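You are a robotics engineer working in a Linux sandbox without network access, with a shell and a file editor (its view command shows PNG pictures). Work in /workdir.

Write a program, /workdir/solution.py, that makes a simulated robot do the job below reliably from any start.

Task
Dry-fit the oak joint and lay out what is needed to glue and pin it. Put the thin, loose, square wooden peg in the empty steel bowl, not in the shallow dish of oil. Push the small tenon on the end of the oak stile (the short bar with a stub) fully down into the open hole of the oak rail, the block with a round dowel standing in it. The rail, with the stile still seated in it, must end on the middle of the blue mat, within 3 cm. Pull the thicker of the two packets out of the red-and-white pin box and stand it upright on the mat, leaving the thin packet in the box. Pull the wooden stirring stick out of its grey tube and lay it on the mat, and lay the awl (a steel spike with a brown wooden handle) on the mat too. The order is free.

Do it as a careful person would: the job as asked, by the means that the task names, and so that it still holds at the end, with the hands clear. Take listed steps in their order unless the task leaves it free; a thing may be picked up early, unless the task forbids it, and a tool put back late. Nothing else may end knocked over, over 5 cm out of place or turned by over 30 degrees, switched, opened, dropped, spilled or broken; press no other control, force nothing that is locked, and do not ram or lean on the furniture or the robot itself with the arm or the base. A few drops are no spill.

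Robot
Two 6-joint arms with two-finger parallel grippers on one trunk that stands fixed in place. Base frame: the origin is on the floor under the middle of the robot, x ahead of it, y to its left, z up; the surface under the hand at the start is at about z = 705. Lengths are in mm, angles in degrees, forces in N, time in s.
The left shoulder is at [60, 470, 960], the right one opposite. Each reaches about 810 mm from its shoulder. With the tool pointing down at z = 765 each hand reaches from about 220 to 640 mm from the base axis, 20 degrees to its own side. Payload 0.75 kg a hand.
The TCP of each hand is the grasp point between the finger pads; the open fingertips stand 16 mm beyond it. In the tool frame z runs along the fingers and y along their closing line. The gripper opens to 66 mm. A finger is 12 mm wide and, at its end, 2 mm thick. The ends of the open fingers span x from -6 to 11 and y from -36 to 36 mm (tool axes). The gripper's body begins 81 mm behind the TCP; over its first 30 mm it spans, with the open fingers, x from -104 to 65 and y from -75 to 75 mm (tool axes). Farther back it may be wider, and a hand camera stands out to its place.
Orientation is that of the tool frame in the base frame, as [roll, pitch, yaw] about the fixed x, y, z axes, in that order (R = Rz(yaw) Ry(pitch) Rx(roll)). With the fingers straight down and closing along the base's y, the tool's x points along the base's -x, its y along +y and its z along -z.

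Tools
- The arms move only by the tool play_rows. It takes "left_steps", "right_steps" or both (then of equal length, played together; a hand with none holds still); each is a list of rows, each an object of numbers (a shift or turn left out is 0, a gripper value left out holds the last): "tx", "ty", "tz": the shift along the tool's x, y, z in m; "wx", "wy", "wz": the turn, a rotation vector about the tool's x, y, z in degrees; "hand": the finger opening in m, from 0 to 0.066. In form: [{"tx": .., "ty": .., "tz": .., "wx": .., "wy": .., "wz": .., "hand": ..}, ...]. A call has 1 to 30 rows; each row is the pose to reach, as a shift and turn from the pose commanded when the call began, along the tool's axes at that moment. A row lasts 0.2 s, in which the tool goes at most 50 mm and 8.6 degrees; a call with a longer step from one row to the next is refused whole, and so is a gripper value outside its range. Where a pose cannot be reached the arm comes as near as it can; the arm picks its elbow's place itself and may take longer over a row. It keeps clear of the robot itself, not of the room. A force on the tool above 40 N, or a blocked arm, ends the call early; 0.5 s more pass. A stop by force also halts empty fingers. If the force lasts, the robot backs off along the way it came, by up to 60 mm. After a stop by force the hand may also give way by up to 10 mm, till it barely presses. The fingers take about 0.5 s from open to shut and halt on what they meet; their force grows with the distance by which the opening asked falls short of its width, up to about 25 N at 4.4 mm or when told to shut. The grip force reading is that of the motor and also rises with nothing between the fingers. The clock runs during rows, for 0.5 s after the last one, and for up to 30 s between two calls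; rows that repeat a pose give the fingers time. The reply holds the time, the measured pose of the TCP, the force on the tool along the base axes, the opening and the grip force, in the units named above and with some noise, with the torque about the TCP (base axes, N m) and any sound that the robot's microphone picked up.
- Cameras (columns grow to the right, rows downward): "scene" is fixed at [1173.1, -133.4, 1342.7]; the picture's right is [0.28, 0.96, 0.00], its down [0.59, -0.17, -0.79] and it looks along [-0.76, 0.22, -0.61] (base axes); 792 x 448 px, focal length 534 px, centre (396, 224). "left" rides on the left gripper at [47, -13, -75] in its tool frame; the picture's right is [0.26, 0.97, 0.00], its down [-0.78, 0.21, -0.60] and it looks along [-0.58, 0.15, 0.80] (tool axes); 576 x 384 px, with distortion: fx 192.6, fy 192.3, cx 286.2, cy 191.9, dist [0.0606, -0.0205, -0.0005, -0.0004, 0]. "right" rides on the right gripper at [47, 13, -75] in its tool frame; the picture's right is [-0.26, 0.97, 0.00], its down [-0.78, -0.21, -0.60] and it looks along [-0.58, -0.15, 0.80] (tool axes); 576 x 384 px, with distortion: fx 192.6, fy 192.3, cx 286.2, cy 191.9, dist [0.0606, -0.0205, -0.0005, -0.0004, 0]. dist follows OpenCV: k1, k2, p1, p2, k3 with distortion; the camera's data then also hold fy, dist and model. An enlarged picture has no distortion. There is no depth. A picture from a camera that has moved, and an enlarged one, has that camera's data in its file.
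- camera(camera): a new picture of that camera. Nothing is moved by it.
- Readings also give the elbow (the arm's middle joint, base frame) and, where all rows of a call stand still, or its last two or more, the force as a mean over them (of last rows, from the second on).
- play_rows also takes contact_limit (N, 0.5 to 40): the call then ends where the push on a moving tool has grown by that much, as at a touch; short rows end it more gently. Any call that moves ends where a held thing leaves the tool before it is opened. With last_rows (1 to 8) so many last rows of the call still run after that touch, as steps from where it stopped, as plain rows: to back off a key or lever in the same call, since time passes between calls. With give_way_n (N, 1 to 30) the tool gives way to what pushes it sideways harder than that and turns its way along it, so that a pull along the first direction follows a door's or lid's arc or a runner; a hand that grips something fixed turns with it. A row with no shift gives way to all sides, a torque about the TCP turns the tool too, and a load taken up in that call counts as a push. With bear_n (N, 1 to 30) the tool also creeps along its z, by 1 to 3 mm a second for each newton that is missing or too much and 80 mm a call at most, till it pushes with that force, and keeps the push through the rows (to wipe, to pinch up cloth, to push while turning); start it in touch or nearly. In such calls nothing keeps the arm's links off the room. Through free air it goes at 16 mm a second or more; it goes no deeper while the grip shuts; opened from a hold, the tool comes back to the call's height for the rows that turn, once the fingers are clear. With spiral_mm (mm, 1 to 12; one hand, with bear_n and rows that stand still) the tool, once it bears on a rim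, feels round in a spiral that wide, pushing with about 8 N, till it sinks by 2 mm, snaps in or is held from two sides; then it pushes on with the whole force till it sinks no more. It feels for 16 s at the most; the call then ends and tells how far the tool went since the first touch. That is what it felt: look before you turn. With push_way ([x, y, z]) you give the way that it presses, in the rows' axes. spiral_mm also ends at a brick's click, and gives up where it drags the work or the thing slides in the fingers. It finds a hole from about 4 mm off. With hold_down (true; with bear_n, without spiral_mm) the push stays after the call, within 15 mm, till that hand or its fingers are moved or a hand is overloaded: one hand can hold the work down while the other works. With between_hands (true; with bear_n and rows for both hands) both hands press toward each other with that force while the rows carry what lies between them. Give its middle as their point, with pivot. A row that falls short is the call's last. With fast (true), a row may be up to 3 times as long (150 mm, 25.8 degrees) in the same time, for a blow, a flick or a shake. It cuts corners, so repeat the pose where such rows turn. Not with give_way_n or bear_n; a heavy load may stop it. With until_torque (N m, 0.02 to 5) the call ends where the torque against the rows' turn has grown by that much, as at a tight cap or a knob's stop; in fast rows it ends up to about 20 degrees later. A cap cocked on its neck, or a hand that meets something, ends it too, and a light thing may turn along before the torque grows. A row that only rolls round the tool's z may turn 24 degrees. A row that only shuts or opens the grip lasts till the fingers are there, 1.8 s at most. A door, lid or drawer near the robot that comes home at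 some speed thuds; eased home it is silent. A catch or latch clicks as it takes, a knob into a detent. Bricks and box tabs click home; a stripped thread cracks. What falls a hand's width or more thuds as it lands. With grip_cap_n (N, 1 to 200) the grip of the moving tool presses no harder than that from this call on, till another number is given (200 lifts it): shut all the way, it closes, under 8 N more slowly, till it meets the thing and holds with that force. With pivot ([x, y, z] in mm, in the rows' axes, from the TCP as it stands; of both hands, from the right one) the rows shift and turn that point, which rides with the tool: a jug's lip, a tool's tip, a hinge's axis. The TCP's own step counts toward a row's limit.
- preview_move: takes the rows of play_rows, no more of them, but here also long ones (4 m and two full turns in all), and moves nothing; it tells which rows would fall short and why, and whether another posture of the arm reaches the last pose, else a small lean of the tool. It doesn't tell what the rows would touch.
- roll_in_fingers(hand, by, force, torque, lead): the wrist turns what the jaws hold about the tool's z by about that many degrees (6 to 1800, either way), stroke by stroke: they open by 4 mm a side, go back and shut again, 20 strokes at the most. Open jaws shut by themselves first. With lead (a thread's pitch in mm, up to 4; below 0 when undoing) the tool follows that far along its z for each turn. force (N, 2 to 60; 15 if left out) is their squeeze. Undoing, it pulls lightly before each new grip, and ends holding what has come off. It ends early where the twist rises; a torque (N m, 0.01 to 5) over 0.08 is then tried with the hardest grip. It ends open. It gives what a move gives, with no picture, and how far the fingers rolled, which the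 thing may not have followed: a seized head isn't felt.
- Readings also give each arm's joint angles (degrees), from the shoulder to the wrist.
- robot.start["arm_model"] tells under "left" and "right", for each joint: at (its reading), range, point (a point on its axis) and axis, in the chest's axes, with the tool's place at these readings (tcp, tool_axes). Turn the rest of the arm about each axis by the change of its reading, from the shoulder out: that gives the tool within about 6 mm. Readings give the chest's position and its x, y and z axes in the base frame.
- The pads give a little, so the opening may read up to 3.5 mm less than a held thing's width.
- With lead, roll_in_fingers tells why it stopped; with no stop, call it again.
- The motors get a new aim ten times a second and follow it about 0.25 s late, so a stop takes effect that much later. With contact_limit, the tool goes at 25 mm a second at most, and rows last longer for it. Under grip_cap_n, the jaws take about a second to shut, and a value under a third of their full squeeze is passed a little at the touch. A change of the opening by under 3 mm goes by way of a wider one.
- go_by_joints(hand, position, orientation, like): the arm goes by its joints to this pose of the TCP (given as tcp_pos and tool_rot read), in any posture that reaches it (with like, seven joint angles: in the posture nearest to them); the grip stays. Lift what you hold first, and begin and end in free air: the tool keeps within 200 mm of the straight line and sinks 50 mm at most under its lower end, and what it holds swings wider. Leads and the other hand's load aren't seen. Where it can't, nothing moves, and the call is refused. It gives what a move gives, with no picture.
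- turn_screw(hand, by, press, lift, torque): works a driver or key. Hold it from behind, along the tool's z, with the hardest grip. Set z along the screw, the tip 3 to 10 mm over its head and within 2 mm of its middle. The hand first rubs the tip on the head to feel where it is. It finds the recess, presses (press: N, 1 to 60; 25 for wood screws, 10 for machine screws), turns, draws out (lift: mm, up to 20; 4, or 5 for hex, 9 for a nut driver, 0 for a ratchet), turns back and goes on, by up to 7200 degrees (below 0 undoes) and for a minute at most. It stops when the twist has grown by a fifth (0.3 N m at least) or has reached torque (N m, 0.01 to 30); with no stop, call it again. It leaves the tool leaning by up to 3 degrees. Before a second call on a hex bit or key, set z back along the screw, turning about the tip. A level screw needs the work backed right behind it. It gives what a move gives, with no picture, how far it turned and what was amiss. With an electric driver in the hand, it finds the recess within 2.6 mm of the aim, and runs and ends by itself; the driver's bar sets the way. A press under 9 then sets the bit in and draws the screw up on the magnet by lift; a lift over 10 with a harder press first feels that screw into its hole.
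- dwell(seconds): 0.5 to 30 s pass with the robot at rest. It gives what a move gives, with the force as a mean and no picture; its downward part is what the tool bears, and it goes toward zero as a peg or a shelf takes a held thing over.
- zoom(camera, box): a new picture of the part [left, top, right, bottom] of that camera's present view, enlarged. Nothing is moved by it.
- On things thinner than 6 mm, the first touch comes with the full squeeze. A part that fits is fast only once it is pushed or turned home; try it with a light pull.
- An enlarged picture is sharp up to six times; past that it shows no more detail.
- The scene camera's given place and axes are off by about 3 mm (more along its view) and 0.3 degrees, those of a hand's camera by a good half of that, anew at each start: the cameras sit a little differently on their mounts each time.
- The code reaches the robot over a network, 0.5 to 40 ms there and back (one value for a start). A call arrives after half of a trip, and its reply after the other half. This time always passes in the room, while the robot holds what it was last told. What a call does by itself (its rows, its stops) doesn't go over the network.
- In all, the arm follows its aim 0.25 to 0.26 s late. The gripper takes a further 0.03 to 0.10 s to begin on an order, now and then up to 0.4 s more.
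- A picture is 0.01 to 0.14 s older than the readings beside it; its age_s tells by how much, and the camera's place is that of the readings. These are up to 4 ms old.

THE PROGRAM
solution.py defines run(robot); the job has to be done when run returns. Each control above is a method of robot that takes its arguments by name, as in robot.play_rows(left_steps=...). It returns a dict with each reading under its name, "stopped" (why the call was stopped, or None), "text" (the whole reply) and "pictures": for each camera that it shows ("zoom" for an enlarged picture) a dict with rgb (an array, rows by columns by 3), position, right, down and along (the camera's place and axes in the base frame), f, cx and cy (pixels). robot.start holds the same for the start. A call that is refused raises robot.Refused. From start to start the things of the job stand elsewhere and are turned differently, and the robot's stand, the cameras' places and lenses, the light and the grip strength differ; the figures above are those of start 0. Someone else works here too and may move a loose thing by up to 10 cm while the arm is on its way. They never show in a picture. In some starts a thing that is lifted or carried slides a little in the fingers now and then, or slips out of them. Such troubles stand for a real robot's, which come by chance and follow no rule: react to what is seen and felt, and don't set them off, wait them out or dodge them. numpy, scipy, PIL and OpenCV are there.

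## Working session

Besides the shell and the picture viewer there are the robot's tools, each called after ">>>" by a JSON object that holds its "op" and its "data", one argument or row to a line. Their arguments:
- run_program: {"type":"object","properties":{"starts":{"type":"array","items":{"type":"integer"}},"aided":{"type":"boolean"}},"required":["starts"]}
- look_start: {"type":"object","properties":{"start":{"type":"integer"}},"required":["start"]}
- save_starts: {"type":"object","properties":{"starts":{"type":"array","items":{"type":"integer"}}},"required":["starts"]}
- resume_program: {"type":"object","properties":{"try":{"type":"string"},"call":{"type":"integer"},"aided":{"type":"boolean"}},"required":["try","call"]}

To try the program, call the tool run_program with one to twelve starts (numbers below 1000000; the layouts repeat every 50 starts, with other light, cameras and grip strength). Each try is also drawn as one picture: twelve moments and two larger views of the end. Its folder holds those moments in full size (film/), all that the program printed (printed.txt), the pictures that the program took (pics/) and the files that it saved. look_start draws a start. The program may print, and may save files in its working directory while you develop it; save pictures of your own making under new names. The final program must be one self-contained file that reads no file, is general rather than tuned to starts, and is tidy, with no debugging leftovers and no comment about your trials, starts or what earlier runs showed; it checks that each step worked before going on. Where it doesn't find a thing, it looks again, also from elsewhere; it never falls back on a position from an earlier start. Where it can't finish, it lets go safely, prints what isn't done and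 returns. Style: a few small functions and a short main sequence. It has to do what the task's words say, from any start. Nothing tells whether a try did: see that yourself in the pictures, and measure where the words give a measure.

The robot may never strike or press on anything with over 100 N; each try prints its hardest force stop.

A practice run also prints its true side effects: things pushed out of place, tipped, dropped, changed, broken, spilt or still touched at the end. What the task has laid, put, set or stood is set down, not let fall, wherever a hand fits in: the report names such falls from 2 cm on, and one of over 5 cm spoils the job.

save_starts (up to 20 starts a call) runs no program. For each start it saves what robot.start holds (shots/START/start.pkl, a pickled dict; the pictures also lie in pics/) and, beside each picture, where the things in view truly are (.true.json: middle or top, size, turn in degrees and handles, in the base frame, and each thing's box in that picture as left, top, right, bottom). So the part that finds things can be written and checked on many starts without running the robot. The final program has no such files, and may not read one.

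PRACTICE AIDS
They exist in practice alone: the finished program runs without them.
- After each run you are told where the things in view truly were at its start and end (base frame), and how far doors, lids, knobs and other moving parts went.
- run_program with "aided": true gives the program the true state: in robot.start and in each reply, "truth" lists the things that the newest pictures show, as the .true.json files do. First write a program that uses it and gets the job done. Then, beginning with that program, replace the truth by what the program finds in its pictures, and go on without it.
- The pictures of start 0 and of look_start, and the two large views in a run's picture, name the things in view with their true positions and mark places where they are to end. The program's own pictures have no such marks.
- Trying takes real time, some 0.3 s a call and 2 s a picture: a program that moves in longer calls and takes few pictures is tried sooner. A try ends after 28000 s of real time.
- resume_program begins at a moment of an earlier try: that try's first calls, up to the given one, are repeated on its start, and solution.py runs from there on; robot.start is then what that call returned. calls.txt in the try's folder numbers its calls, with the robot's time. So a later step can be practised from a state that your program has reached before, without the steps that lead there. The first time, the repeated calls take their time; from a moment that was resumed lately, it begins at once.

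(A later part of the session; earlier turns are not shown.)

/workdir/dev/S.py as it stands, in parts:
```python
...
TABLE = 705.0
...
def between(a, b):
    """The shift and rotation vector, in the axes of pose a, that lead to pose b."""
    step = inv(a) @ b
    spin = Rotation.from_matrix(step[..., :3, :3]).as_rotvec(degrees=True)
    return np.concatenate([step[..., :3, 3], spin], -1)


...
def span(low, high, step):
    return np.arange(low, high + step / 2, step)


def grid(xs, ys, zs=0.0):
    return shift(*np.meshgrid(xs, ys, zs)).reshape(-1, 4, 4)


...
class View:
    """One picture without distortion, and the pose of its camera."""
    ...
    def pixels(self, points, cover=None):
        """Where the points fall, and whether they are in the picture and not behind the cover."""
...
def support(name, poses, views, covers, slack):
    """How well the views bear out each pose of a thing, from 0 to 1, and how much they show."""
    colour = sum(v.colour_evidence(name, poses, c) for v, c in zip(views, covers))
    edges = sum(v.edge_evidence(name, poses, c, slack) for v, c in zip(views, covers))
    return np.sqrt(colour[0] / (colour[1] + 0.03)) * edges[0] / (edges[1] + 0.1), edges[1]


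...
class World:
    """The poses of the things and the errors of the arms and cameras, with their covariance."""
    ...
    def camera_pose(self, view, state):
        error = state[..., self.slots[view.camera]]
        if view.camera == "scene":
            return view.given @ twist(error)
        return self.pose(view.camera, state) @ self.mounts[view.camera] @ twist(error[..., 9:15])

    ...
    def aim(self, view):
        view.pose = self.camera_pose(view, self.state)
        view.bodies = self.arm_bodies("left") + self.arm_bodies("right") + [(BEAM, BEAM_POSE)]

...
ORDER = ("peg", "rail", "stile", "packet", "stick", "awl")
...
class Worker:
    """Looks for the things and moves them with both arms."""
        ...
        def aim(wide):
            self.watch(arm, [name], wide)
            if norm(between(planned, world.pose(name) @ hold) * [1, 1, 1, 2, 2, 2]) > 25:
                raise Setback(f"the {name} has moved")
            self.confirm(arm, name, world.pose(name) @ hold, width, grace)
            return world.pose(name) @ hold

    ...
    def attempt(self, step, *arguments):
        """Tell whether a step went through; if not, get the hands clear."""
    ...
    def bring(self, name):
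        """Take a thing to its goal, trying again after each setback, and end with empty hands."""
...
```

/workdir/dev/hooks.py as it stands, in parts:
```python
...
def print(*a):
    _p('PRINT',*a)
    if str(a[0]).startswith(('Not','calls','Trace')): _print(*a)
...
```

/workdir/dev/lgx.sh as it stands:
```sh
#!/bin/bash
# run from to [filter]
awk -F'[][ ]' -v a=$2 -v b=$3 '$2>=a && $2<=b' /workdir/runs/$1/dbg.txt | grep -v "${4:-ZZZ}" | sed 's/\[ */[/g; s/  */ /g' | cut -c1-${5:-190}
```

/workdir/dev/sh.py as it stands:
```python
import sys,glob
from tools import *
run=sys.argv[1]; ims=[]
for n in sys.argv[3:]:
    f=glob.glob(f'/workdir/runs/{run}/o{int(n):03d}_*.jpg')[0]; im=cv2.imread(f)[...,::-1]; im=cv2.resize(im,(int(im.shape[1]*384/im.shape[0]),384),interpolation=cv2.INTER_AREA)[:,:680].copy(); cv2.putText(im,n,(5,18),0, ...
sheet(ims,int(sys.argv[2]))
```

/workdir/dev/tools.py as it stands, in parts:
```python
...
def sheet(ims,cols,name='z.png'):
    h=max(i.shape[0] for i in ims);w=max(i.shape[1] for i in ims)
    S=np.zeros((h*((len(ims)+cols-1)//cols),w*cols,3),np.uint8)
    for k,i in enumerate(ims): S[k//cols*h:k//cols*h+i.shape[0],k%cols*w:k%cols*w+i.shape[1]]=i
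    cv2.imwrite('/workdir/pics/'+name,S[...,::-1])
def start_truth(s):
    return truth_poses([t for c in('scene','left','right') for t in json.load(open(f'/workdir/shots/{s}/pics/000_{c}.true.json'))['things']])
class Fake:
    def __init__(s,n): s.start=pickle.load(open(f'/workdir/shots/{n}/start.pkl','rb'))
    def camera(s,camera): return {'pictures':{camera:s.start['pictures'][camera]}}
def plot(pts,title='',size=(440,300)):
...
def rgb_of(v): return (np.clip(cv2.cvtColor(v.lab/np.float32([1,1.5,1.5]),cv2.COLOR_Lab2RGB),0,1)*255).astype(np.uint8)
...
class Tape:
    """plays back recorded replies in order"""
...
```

```bash
cd /workdir/dev; ./lgx.sh 016_start66 30 203 ZZZ 260 | grep "left\|GRIP\|PLACE\|track" | grep -v "slide\|settle\|travel"
```

```text
[36 92s] PLACE peg False 1 [350. 30. 710.] -90 hand [350.2 30.3 726.9] lean 15 toward 91 x -90 0.2s
[46 111s] track peg 0.45/0.83 [350.1 31.8 725.2] [9.1 0.8 0.2] inhand [-0.1 0.1 17.8 178.2 -0.3 -23.2] 0.2s
[52 122s] GRIP peg left w 10 grace 0 [351.2 26.8 724.9] lean 0 toward 34 x 89 q [57. 54.4 68.9 -1.1 57.2 -33. ] site [4. 0. 15.] 0.1s
[60 140s] look 58 left f193 2.5s rail:0.31/0.36[8.8 -0.9 0.3] peg:0.37/1.00[9.4 0.5 -0.1]
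[60 140s] look 60 left f396 2.5s peg:0.38/1.00[9.4 0.5 -0.1]
[60 140s] track peg 0.64/3.00 [341.3 24.4 709.8] [-0.7 -5.6 -0.2] 0.3s
[63 146s] look 63 left f395 1.8s peg:0.86/1.00[-0.8 -5.6 -0.2]
[63 146s] track peg 0.55/1.68 [341.2 24.4 709.8] [-0.8 -5.6 -0.2] 0.2s
[74 159s] look 74 left f370 1.8s rail:0.32/0.21[8.7 -0.8 0.4] peg:0.63/0.42[-2. -6.3 -2.7]
[74 159s] track peg 0.36/0.88 [341. 24.7 761.3] [-2. -6.3 -2.7] inhand [2.8 0. 15.9 0. -178.9 0.3] 0.2s
[74 159s] PLACE peg True 1 [364.6 255.4 719. ] -30 hand [367. 254. 734.9] lean 1 toward 160 x 150 0.0s
[77 167s] look 77 left f352 2.1s bowl:0.38/0.40[10.7 -0.8 -0.1] peg:0.66/0.42[0.7 -3.7 -2. ]
[77 167s] track peg 0.31/0.88 [364.7 257.3 774. ] [0.7 -3.7 -2. ] inhand [2.7 -0. 15.3 0. -179.2 0.7] 0.2s
[80 167s] look 78 left f193 2.6s bowl:0.32/0.56[10.7 -0.8 -0.1] peg:0.70/0.40[1. -4. -1.5]
[80 167s] look 80 left f286 2.6s bowl:0.36/0.57[10.7 -0.8 -0.1] peg:0.71/0.42[1. -4. -1.5]
[80 167s] track bowl 0.54/1.92 [364.7 255.2 727.9] [10.7 -0.8 -0.1] 0.2s
[83 178s] look 83 left f350 2.3s bowl:0.32/0.19[10.7 -0.8 -0.1] peg:0.56/0.42[1. -4.4 -1.6]
[83 178s] track peg 0.30/0.88 [365. 255.6 731.4] [1. -4.4 -1.6] inhand [2.7 -0.1 14.8 -0. -179.2 0.9] 0.2s
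[89 188s] look 89 left f396 2.0s bowl:0.40/0.56[11.5 -0.8 -0.1] peg:0.18/1.00[11.7 -1.6 2. ]
[89 188s] track peg 0.53/1.82 [357.9 254.5 717.4] [3.9 -3.5 0.4] 0.2s
[89 188s] GRIP rail right w 60 grace 0 [458.7 -34.2 735.5] lean 38 toward 90 x -90 q [38.7 53.4 78.1 53.5 35.3 -90.6] site [1.8 0. 10.2] 0.5s
[107 221s] PLACE rail True 1 [638.9 -112.8 729. ] 15 hand [640.9 -112.2 739. ] lean 37 toward 15 x -166 0.1s
[123 248s] GRIP stile right w 40 grace 0 [365.5 -181.1 729. ] lean 30 toward -1 x 180 q [54.9 34.2 120.4 -72.7 24.3 123.3] site [-12.7 0. 9.2] 0.1s
[140 274s] PLACE stile True 1 [600.1 -124.4 781.7] 91 hand [591.5 -126.9 793.6] lean 60 toward 15 x 14 0.0s
[145 288s] track stile 0.56/1.62 [598.8 -124.3 830.9] [6.8 -3.3 -0.1] inhand [-12.1 0.4 9. 0.1 150.4 0.1] 0.3s
[151 298s] track stile 0.57/1.59 [598.4 -124.4 825.6] [6.4 -2.4 -0.4] inhand [-12.1 0.4 9. 0. 150.4 0.2] 0.2s
[154 303s] track stile 0.59/1.61 [600.6 -123.1 815.2] [6.6 -3.1 0.2] inhand [-12.1 0.4 9. -0. 150.4 0.2] 0.2s
[194 343s] GRIP packet left w 44 grace 0 [609.8 160.9 802.6] lean 45 toward 0 x 180 q [37.2 49.2 75.8 -59.9 30.1 83.2] site [-27.1 0. 50.8] 0.9s
[203 366s] look 201 left f193 3.3s mat:0.34/0.22[7.2 -3.9 0.2] rail:0.09/0.18[6.2 -3.1 0.3] box:0.39/0.44[9. -2.8 0.5] packe:0.44/0.63[9.1 -2.7 -0.1] thin :0.15/0.52[8.8 -2.9 0. ] awl:0.39/1.00[9.7 -2. -0.9]
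[203 366s] look 203 left f395 3.3s mat:0.00/0.17[7.2 -3.9 0.2] box:0.39/0.47[9. -2.8 0.5] packe:0.43/0.63[9.1 -2.7 -0.1] thin :0.25/0.53[8.8 -2.9 0. ] awl:0.37/0.54[9.7 -2. -0.9]
[203 366s] track packet 0.52/1.71 [637.1 161.3 751.9] [9.1 -2.7 -0.1] 0.9s
```

```bash
cd /workdir/dev; python3 sh.py 016_start66 3 17 18 201 203 230 232
```

```text
(no output)
```

View /workdir/pics/z.png

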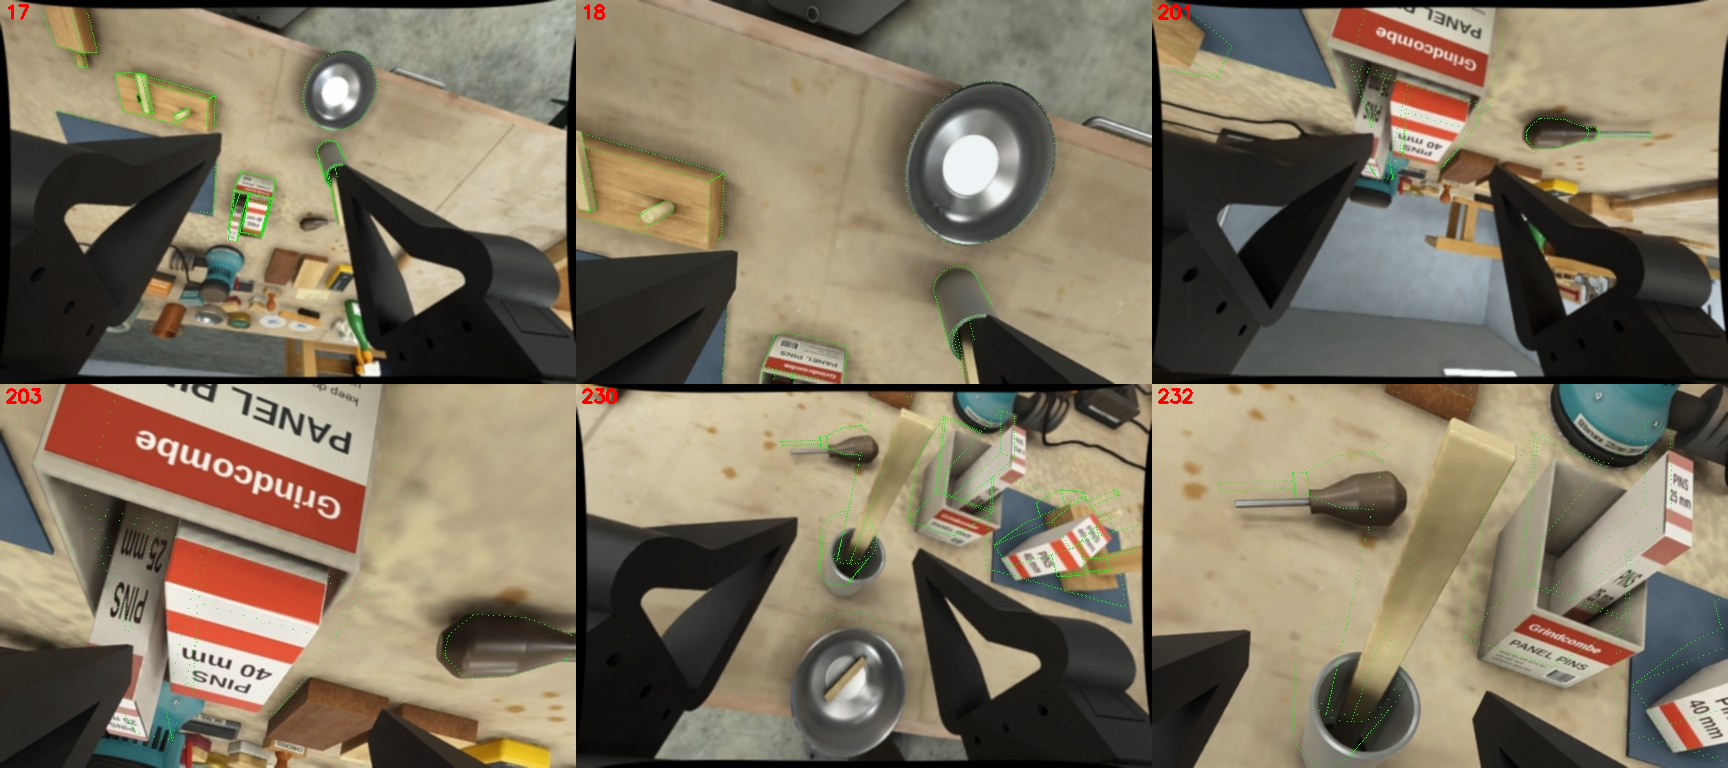

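```bash
cd /workdir/dev; cat > d21.py <<'EOF'
from tools import *
import S,sys
run,stop=sys.argv[1],int(sys.argv[2])
T=Tape(run); W=Worker(T); w=W.world
class Stop(Exception): pass
old=World.learn
def learn(s,view):
    if view.camera!='scene':
        s.aim(view); slot=s.slots[view.camera]; root=np.linalg.cholesky(s.covariance[np.ix_(slot,slot)])
        st=np.tile(s.state,(200,1)); st[:,slot]+=np.random.normal(size=(200,len(slot)))@root.T
        b=between(view.pose,s.camera_pose(view,st)); p0=view.pose
        print(T.n,view.camera,'sd',b.std(0),'doubt %.2f'%norm(b[:,3:],axis=1).mean(),end=' ')
        if T.n>=stop: pickle.dump(({k:v for k,v in s.__dict__.items() if k not in('robot',)},view),open('/tmp/mom.pkl','wb')); raise Stop
    old(s,view)
    if view.camera!='scene': print('moved',between(p0,view.pose),{k:(round(a,2),round(b,2)) for k,(a,b) in view.support.items() if b>.15},'\n      state',s.state[slot[:9]],s.state[:6],flush=True)
World.learn=learn
try:
    W.attempt(W.survey,2)
    for n in ORDER: W.bring(n)
except Stop: pass
EOF
export OMP_NUM_THREADS=1 OPENBLAS_NUM_THREADS=1; python3 d21.py 016_start66 58 2>&1 | sed 's/np.float64//g' | cut -c1-260; python3 sh.py 016_start66 3 58 59 60
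```

```text
13 right sd [6.9 7.4 8.8 2.5 2.6 3. ] doubt 4.34 moved [ 1.   3.3  2.4 -0.9 -0.2 -0.6] {'mat': ((0.95), (0.58)), 'rail': ((0.7), (0.54)), 'stile': ((0.7), (1.0)), 'bowl': ((0.21), (0.35)), 'tube': ((0.52), (0.16))} 
      state [-0.1  0.5 -0.7 -1.   0.2 -0.4  0.  -0.1 -0. ] [-0.3 -0.2 -3.   0.  -0.   0. ]
13 right sd [2.  2.7 1.7 0.3 0.3 0.2] doubt 0.44 moved [ 0.8  1.8 -0.5  0.2 -0.1 -0.1] {'mat': ((0.91), (0.31)), 'rail': ((0.77), (0.58)), 'stile': ((0.83), (1.0)), 'peg': ((0.71), (0.33))} 
      state [-0.2  0.7 -1.3 -0.9  0.7 -0.5  0.1 -0.1 -0. ] [-0.4 -0.2 -3.1  0.  -0.   0. ]
18 left sd [6.7 7.3 9.4 2.6 2.7 2.7] doubt 4.24 moved [ 1.9  2.9 -2.1  0.6 -1.1 -0.2] {'mat': ((0.65), (0.23)), 'rail': ((0.59), (0.69)), 'stile': ((0.27), (0.55)), 'bowl': ((0.73), (1.0)), 'box': ((0.65), (0.54)), 'packet': ((0.74), (0.55)), 'thin packet': ((
      state [-0.5 -0.3 -0.1  1.1 -0.1 -1.  -0.  -0.   0. ] [-0.5  0.7 -3.2  0.1 -0.   0. ]
18 left sd [1.9 2.1 1.3 0.3 0.2 0.2] doubt 0.39 moved [-0.5  0.   0.1  0.   0.1  0. ] {'rail': ((0.67), (0.58)), 'bowl': ((0.92), (1.0)), 'box': ((0.74), (0.37)), 'tube': ((0.79), (0.64)), 'stick': ((0.35), (0.19))} 
      state [-0.5 -0.2 -0.2  1.  -0.  -0.9 -0.  -0.   0. ] [-0.5  1.1 -3.3  0.1 -0.   0. ]
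25 right sd [2.1 2.8 2.3 0.3 0.4 0.5] doubt 0.67 moved [ 1.6  3.2 -0.5  0.2 -0.1  0. ] {'mat': ((0.94), (0.43)), 'rail': ((0.55), (0.72)), 'stile': ((0.62), (0.62)), 'peg': ((0.67), (0.99))} 
      state [-0.3  0.9 -1.8 -0.8  1.2 -0.7 -0.2 -0.1 -0. ] [-1.   1.1 -3.4  0.1 -0.   0. ]
25 right sd [1.2 0.9 1.  0.2 0.2 0.2] doubt 0.32 moved [0.  0.1 0.1 0.1 0.  0. ] {'mat': ((0.96), (0.22)), 'rail': ((0.74), (0.69)), 'stile': ((0.71), (0.22)), 'peg': ((0.8), (1.0))} 
      state [-0.3  0.9 -1.8 -0.8  1.3 -0.7 -0.2 -0.1 -0. ] [-1.3  0.7 -3.5  0.1 -0.   0. ]
28 right sd [1.2 1.  1.1 0.2 0.2 0.2] doubt 0.34 moved [ 0.3  0.  -0.4  0.1  0.   0. ] {'mat': ((0.94), (0.21)), 'rail': ((0.74), (0.54)), 'peg': ((0.76), (1.0))} 
      state [-0.3  0.9 -1.8 -0.8  1.2 -0.7 -0.2 -0.1 -0. ] [-1.5  0.4 -3.6  0.1 -0.   0. ]
36 right sd [1.3 1.1 1.1 0.2 0.3 0.3] doubt 0.43 moved [ 0.1  0.5  0.8  0.1 -0.1  0. ] {'mat': ((0.0), (0.15)), 'rail': ((0.64), (0.63)), 'stile': ((0.69), (0.3)), 'peg': ((0.72), (0.42))} 
      state [-0.3  1.  -1.9 -0.7  1.3 -0.7 -0.2 -0.1 -0. ] [-1.8  0.3 -3.6  0.1  0.   0. ]
40 right sd [1.4 1.  1.3 0.4 0.3 0.3] doubt 0.54 moved [-0.1  0.1 -0.4 -0.  -0.   0.1] {'rail': ((0.86), (0.25)), 'peg': ((0.61), (0.43))} 
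      state [-0.4  1.  -1.9 -0.7  1.3 -0.8 -0.3 -0.1 -0.1] [-1.8  0.4 -3.6  0.1  0.  -0. ]
43 right sd [1.2 0.9 1.  0.3 0.3 0.2] doubt 0.45 moved [-0.1  0.6 -0.3  0.1 -0.   0.2] {'rail': ((0.73), (0.51)), 'peg': ((0.57), (0.42))} 
      state [-0.4  1.  -1.9 -0.7  1.4 -0.8 -0.3 -0.1 -0.1] [-2.   0.3 -3.7  0.   0.  -0. ]
43 right sd [1.  0.8 0.9 0.2 0.2 0.2] doubt 0.32 moved [ 0.1  0.1 -0.1 -0.   0.   0. ] {'rail': ((0.86), (0.24)), 'peg': ((0.6), (0.43))} 
      state [-0.4  1.  -1.9 -0.7  1.4 -0.8 -0.3 -0.1 -0. ] [-2.1  0.3 -3.7  0.   0.  -0. ]
46 right sd [1.1 0.9 1.  0.3 0.2 0.2] doubt 0.38 moved [ 0.1  0.  -0.   0.  -0.   0. ] {'peg': ((0.42), (0.44))} 
      state [-0.4  1.  -1.9 -0.7  1.4 -0.8 -0.3 -0.1 -0. ] [-2.2  0.3 -3.6  0.   0.  -0. ]
52 right sd [1.3 1.  1.1 0.3 0.3 0.3] doubt 0.44 moved [-0.5 -0.  -0.2 -0.   0.1  0.1] {'peg': ((0.83), (1.0))} 
      state [-0.4  1.  -1.9 -0.6  1.4 -0.8 -0.3 -0.1 -0. ] [-2.3  0.5 -3.7  0.1  0.  -0. ]
60 left sd [2.7 2.1 2.2 0.4 0.4 0.5] doubt 0.71 
```

View /workdir/pics/z.png

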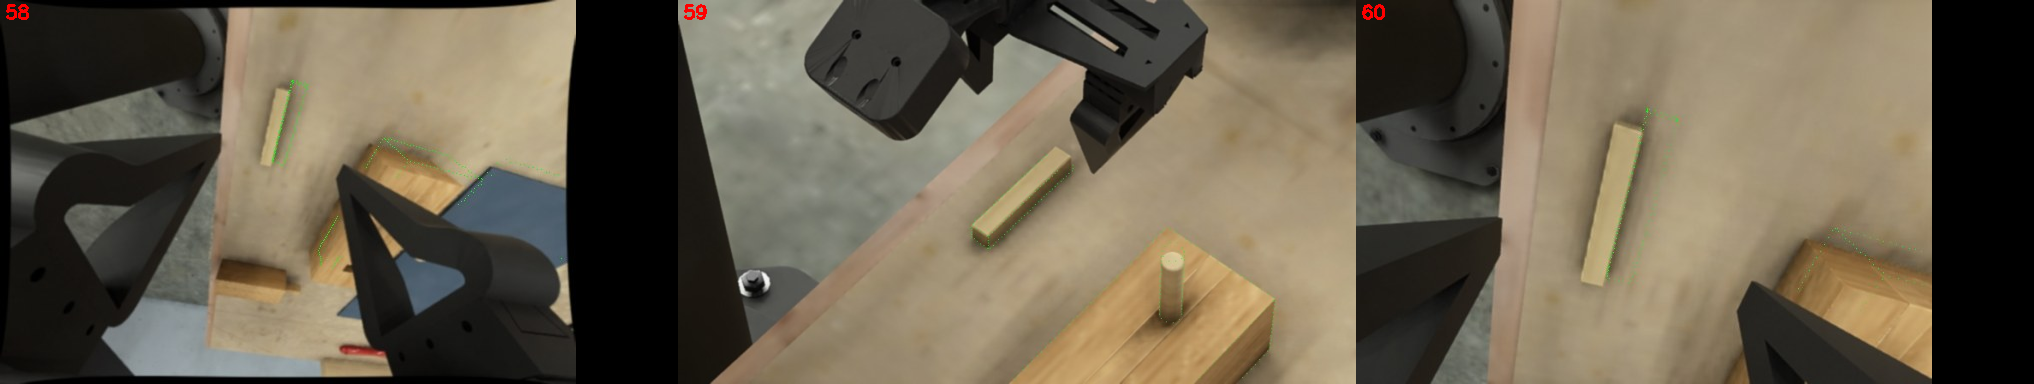

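```bash
cd /workdir/dev; for r in ../runs/01[3-6]_*; do echo $(basename $r) $(grep -m1 "best mat" $r/dbg.txt | sed 's/.*s \[/[/') "| end" $(grep "look.*scene.*mat:" $r/dbg.txt | tail -1 | grep -o "mat:[^]]*]"); done
cat > d22.py <<'EOF'
from tools import *
import os
rows=[]
for s in sorted(map(int,os.listdir('/workdir/shots'))):
    P=Fake(s).start['pictures']; B={}; out=[]
    for c in('scene','left','right'):
        v=View(c,P[c],B); rgb=P[c]['rgb']
        pix,ins=v.pixels(grid(span(280,720,12),span(-400,450,12),TABLE)[:,:3,3]); px=rgb_of(v)[pix][ins].astype(float); px=px[px.mean(1)>np.median(px.mean(1))]
        out+=[*B[c],(px.max(1)>250).mean()]
    rows.append([s]+out)
R=np.array(rows); np.set_printoptions(precision=2,linewidth=200)
print(len(R),'median',np.median(R[:,1:],0)); print('sd',R[:,1:].std(0))
for r in R:
    if r[[4,8,12]].max()>.05: print(int(r[0]),r[1:5],r[5:9],r[9:])
ok=R[:,[4,8,12]].max(1)<.05
print('left-scene',(R[ok,5:8]-R[ok,1:4]).mean(0),(R[ok,5:8]-R[ok,1:4]).std(0),'right-scene',(R[ok,9:12]-R[ok,1:4]).mean(0),(R[ok,9:12]-R[ok,1:4]).std(0))
EOF
python3 d22.py
```

```text
013_start0 | end
014_start0 [-0.4 -2.9 0. ] | end mat:0.94/0.35[ 0.6 -0.4 -0.2]
014_start10 [1.1 1.2 0. ] | end mat:0.94/0.63[ 3. 3. -0.]
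014_start13 [ 1.3 -2.3 0. ] | end mat:0.93/0.39[-4. -1.3 0.1]
014_start15 [-1.5 -1.8 0. ] | end mat:0.94/0.55[-4.2 -0.6 -0.1]
014_start18 [ 4.7 -6.4 0. ] | end mat:0.94/0.44[-0.3 -4.9 -0.2]
014_start2 [-2.3 6.2 0. ] | end mat:0.93/0.32[ 0.1 3. -0.4]
015_start18 [ 4.7 -6.4 0. ] | end mat:0.96/0.46[-0.1 -5.4 -0.2]
015_start21 [-0.9 -0.5 0. ] | end mat:0.94/0.29[-2.2 1.2 0. ]
015_start30 [-3.4 5.9 0. ] | end mat:0.94/0.44[ 0.4 0.1 -0.1]
015_start39 [-0.5 0.4 0. ] | end mat:0.93/0.48[-4.6 0.7 -0.1]
015_start5 [-0.2 5.6 0. ] | end mat:0.93/0.28[-1.8 -0.2 -0.5]
015_start8 [ 4.4 -7.9 0. ] | end mat:0.94/0.49[ 2.8 -4.8 -0.1]
016_start51 [ 7.5 -0.7 0. ] | end mat:0.93/0.68[ 3. 1.2 -0. ]
016_start54 [1.9 1.7 0. ] | end mat:0.92/0.41[ 1.7 1.3 -0.3]
016_start56 [-1.3 -4.7 0. ] | end mat:0.90/0.36[ 3.5 -1.8 -0.4]
016_start59 [4.7 0.3 0. ] | end mat:0.94/0.83[ 2.6 1.3 -0.2]
016_start66 [10.2 -1.1 0. ] | end mat:0.92/0.30[ 7.5 -4. 0.2]
016_start67 [ 1.4 -1.2 0. ] | end mat:0.96/0.44[ 5. -2.7 0.1]
016_start82 [-1.5 -1.8 0. ] | end mat:0.96/0.55[ 1.9 -2. -0.3]
016_start85 [-4.7 -6.5 0. ] | end mat:0.96/0.39[-2.2 -2.8 -0.4]
60 median [ 5.2   0.23 -0.06  0.    5.17  0.23 -0.06  0.    5.17  0.23 -0.06  0.  ]
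sd [0.11 0.05 0.03 0.06 0.12 0.05 0.02 0.06 0.12 0.05 0.02 0.13]
1 [ 5.41  0.22 -0.02  0.13] [ 5.25  0.24 -0.06  0.  ] [ 5.27  0.24 -0.06  0.  ]
5 [ 5.29  0.23 -0.09  0.01] [ 5.37  0.19 -0.07  0.06] [ 5.2   0.21 -0.09  0.  ]
21 [ 5.14  0.24 -0.06  0.  ] [ 5.17  0.25 -0.06  0.01] [ 5.39  0.24 -0.08  0.28]
24 [ 5.44  0.14 -0.01  0.08] [ 5.4   0.16 -0.03  0.12] [ 5.24  0.16 -0.02  0.  ]
36 [ 5.42  0.16 -0.02  0.07] [ 5.42  0.13 -0.06  0.11] [ 5.43  0.21 -0.03  0.3 ]
67 [ 5.29  0.36 -0.02  0.02] [ 5.39  0.17 -0.08  0.02] [ 5.57  0.   -0.01  0.88]
106 [ 5.38  0.34 -0.05  0.42] [ 5.27  0.31 -0.07  0.03] [ 5.16  0.23 -0.05  0.  ]
109 [ 5.33  0.18 -0.06  0.  ] [ 5.44  0.24 -0.06  0.47] [ 5.34  0.24 -0.07  0.01]
111 [ 5.2   0.27 -0.08  0.  ] [ 5.1   0.24 -0.09  0.  ] [ 5.42  0.19 -0.08  0.27]
left-scene [-0.02  0.01  0.01] [0.1  0.04 0.02] right-scene [-0.01  0.    0.01] [0.09 0.04 0.02]grep: ../runs/013_start0/dbg.txt: No such file or directory
grep: ../runs/013_start0/dbg.txt: No such file or directory
```

```bash
cd /workdir/dev; cat > d23.py <<'EOF'
from tools import *
np.set_printoptions(precision=2,linewidth=200)
ims=[]
for s,c in [(67,'right'),(106,'scene'),(109,'left'),(21,'right'),(36,'right'),(111,'right'),(1,'scene'),(0,'left'),(2,'right')]:
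    P=Fake(s).start['pictures']; B={}; v=View(c,P[c],B); v.tone+=B[c]
    pix,ins=v.pixels(grid(span(280,720,6),span(-400,450,6),TABLE)[:,:3,3]); px=rgb_of(v)[pix][ins].astype(float); t=v.tone[pix][ins]
    out=f'{s} {c} old {B[c]}'
    for lim in(250,240):
        ok=px.max(1)<lim; tt=t[ok]
        for q in(50,75): out+=f' | {lim} q{q} {np.median(tt[tt[:,0]>np.percentile(tt[:,0],q)],0)}'
        out+=f' n {ok.mean():.2f}'
    print(out); ims.append(cv2.resize(P[c]['rgb'],(576,384)))
sheet(ims[:3],3)
EOF
python3 d23.py
```

```text
67 right old [ 5.57  0.   -0.01] | 250 q50 [ 5.27 -0.31 -0.03] | 250 q75 [ 5.29 -0.31 -0.03] n 0.56 | 240 q50 [ 5.26 -0.31 -0.03] | 240 q75 [ 5.29 -0.32 -0.03] n 0.54
106 scene old [ 5.38  0.34 -0.05] | 250 q50 [ 5.31  0.37 -0.04] | 250 q75 [ 5.35  0.35 -0.04] n 0.79 | 240 q50 [ 5.26  0.38 -0.04] | 240 q75 [ 5.31  0.36 -0.04] n 0.67
109 left old [ 5.44  0.24 -0.06] | 250 q50 [ 5.34  0.26 -0.05] | 250 q75 [ 5.39  0.26 -0.05] n 0.76 | 240 q50 [ 5.3   0.26 -0.05] | 240 q75 [ 5.35  0.27 -0.05] n 0.67
21 right old [ 5.39  0.24 -0.08] | 250 q50 [ 5.24  0.25 -0.06] | 250 q75 [ 5.39  0.26 -0.07] n 0.84 | 240 q50 [ 5.    0.11 -0.04] | 240 q75 [ 5.28  0.27 -0.07] n 0.74
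36 right old [ 5.43  0.21 -0.03] | 250 q50 [ 5.29  0.21 -0.02] | 250 q75 [ 5.42  0.22 -0.03] n 0.84 | 240 q50 [5.04 0.05 0.  ] | 240 q75 [ 5.29  0.24 -0.03] n 0.72
111 right old [ 5.42  0.19 -0.08] | 250 q50 [ 5.35  0.2  -0.08] | 250 q75 [ 5.42  0.2  -0.08] n 0.87 | 240 q50 [ 5.24  0.19 -0.07] | 240 q75 [ 5.37  0.21 -0.08] n 0.76
1 scene old [ 5.41  0.22 -0.02] | 250 q50 [ 5.39  0.23 -0.02] | 250 q75 [ 5.42  0.22 -0.02] n 0.92 | 240 q50 [ 5.35  0.25 -0.02] | 240 q75 [ 5.38  0.23 -0.02] n 0.75
0 left old [ 5.23  0.15 -0.04] | 250 q50 [ 5.23  0.15 -0.04] | 250 q75 [ 5.28  0.14 -0.04] n 1.00 | 240 q50 [ 5.23  0.15 -0.04] | 240 q75 [ 5.28  0.14 -0.04] n 1.00
2 right old [ 5.16  0.28 -0.04] | 250 q50 [ 5.16  0.28 -0.04] | 250 q75 [ 5.22  0.26 -0.04] n 1.00 | 240 q50 [ 5.16  0.28 -0.04] | 240 q75 [ 5.22  0.26 -0.04] n 1.00
```

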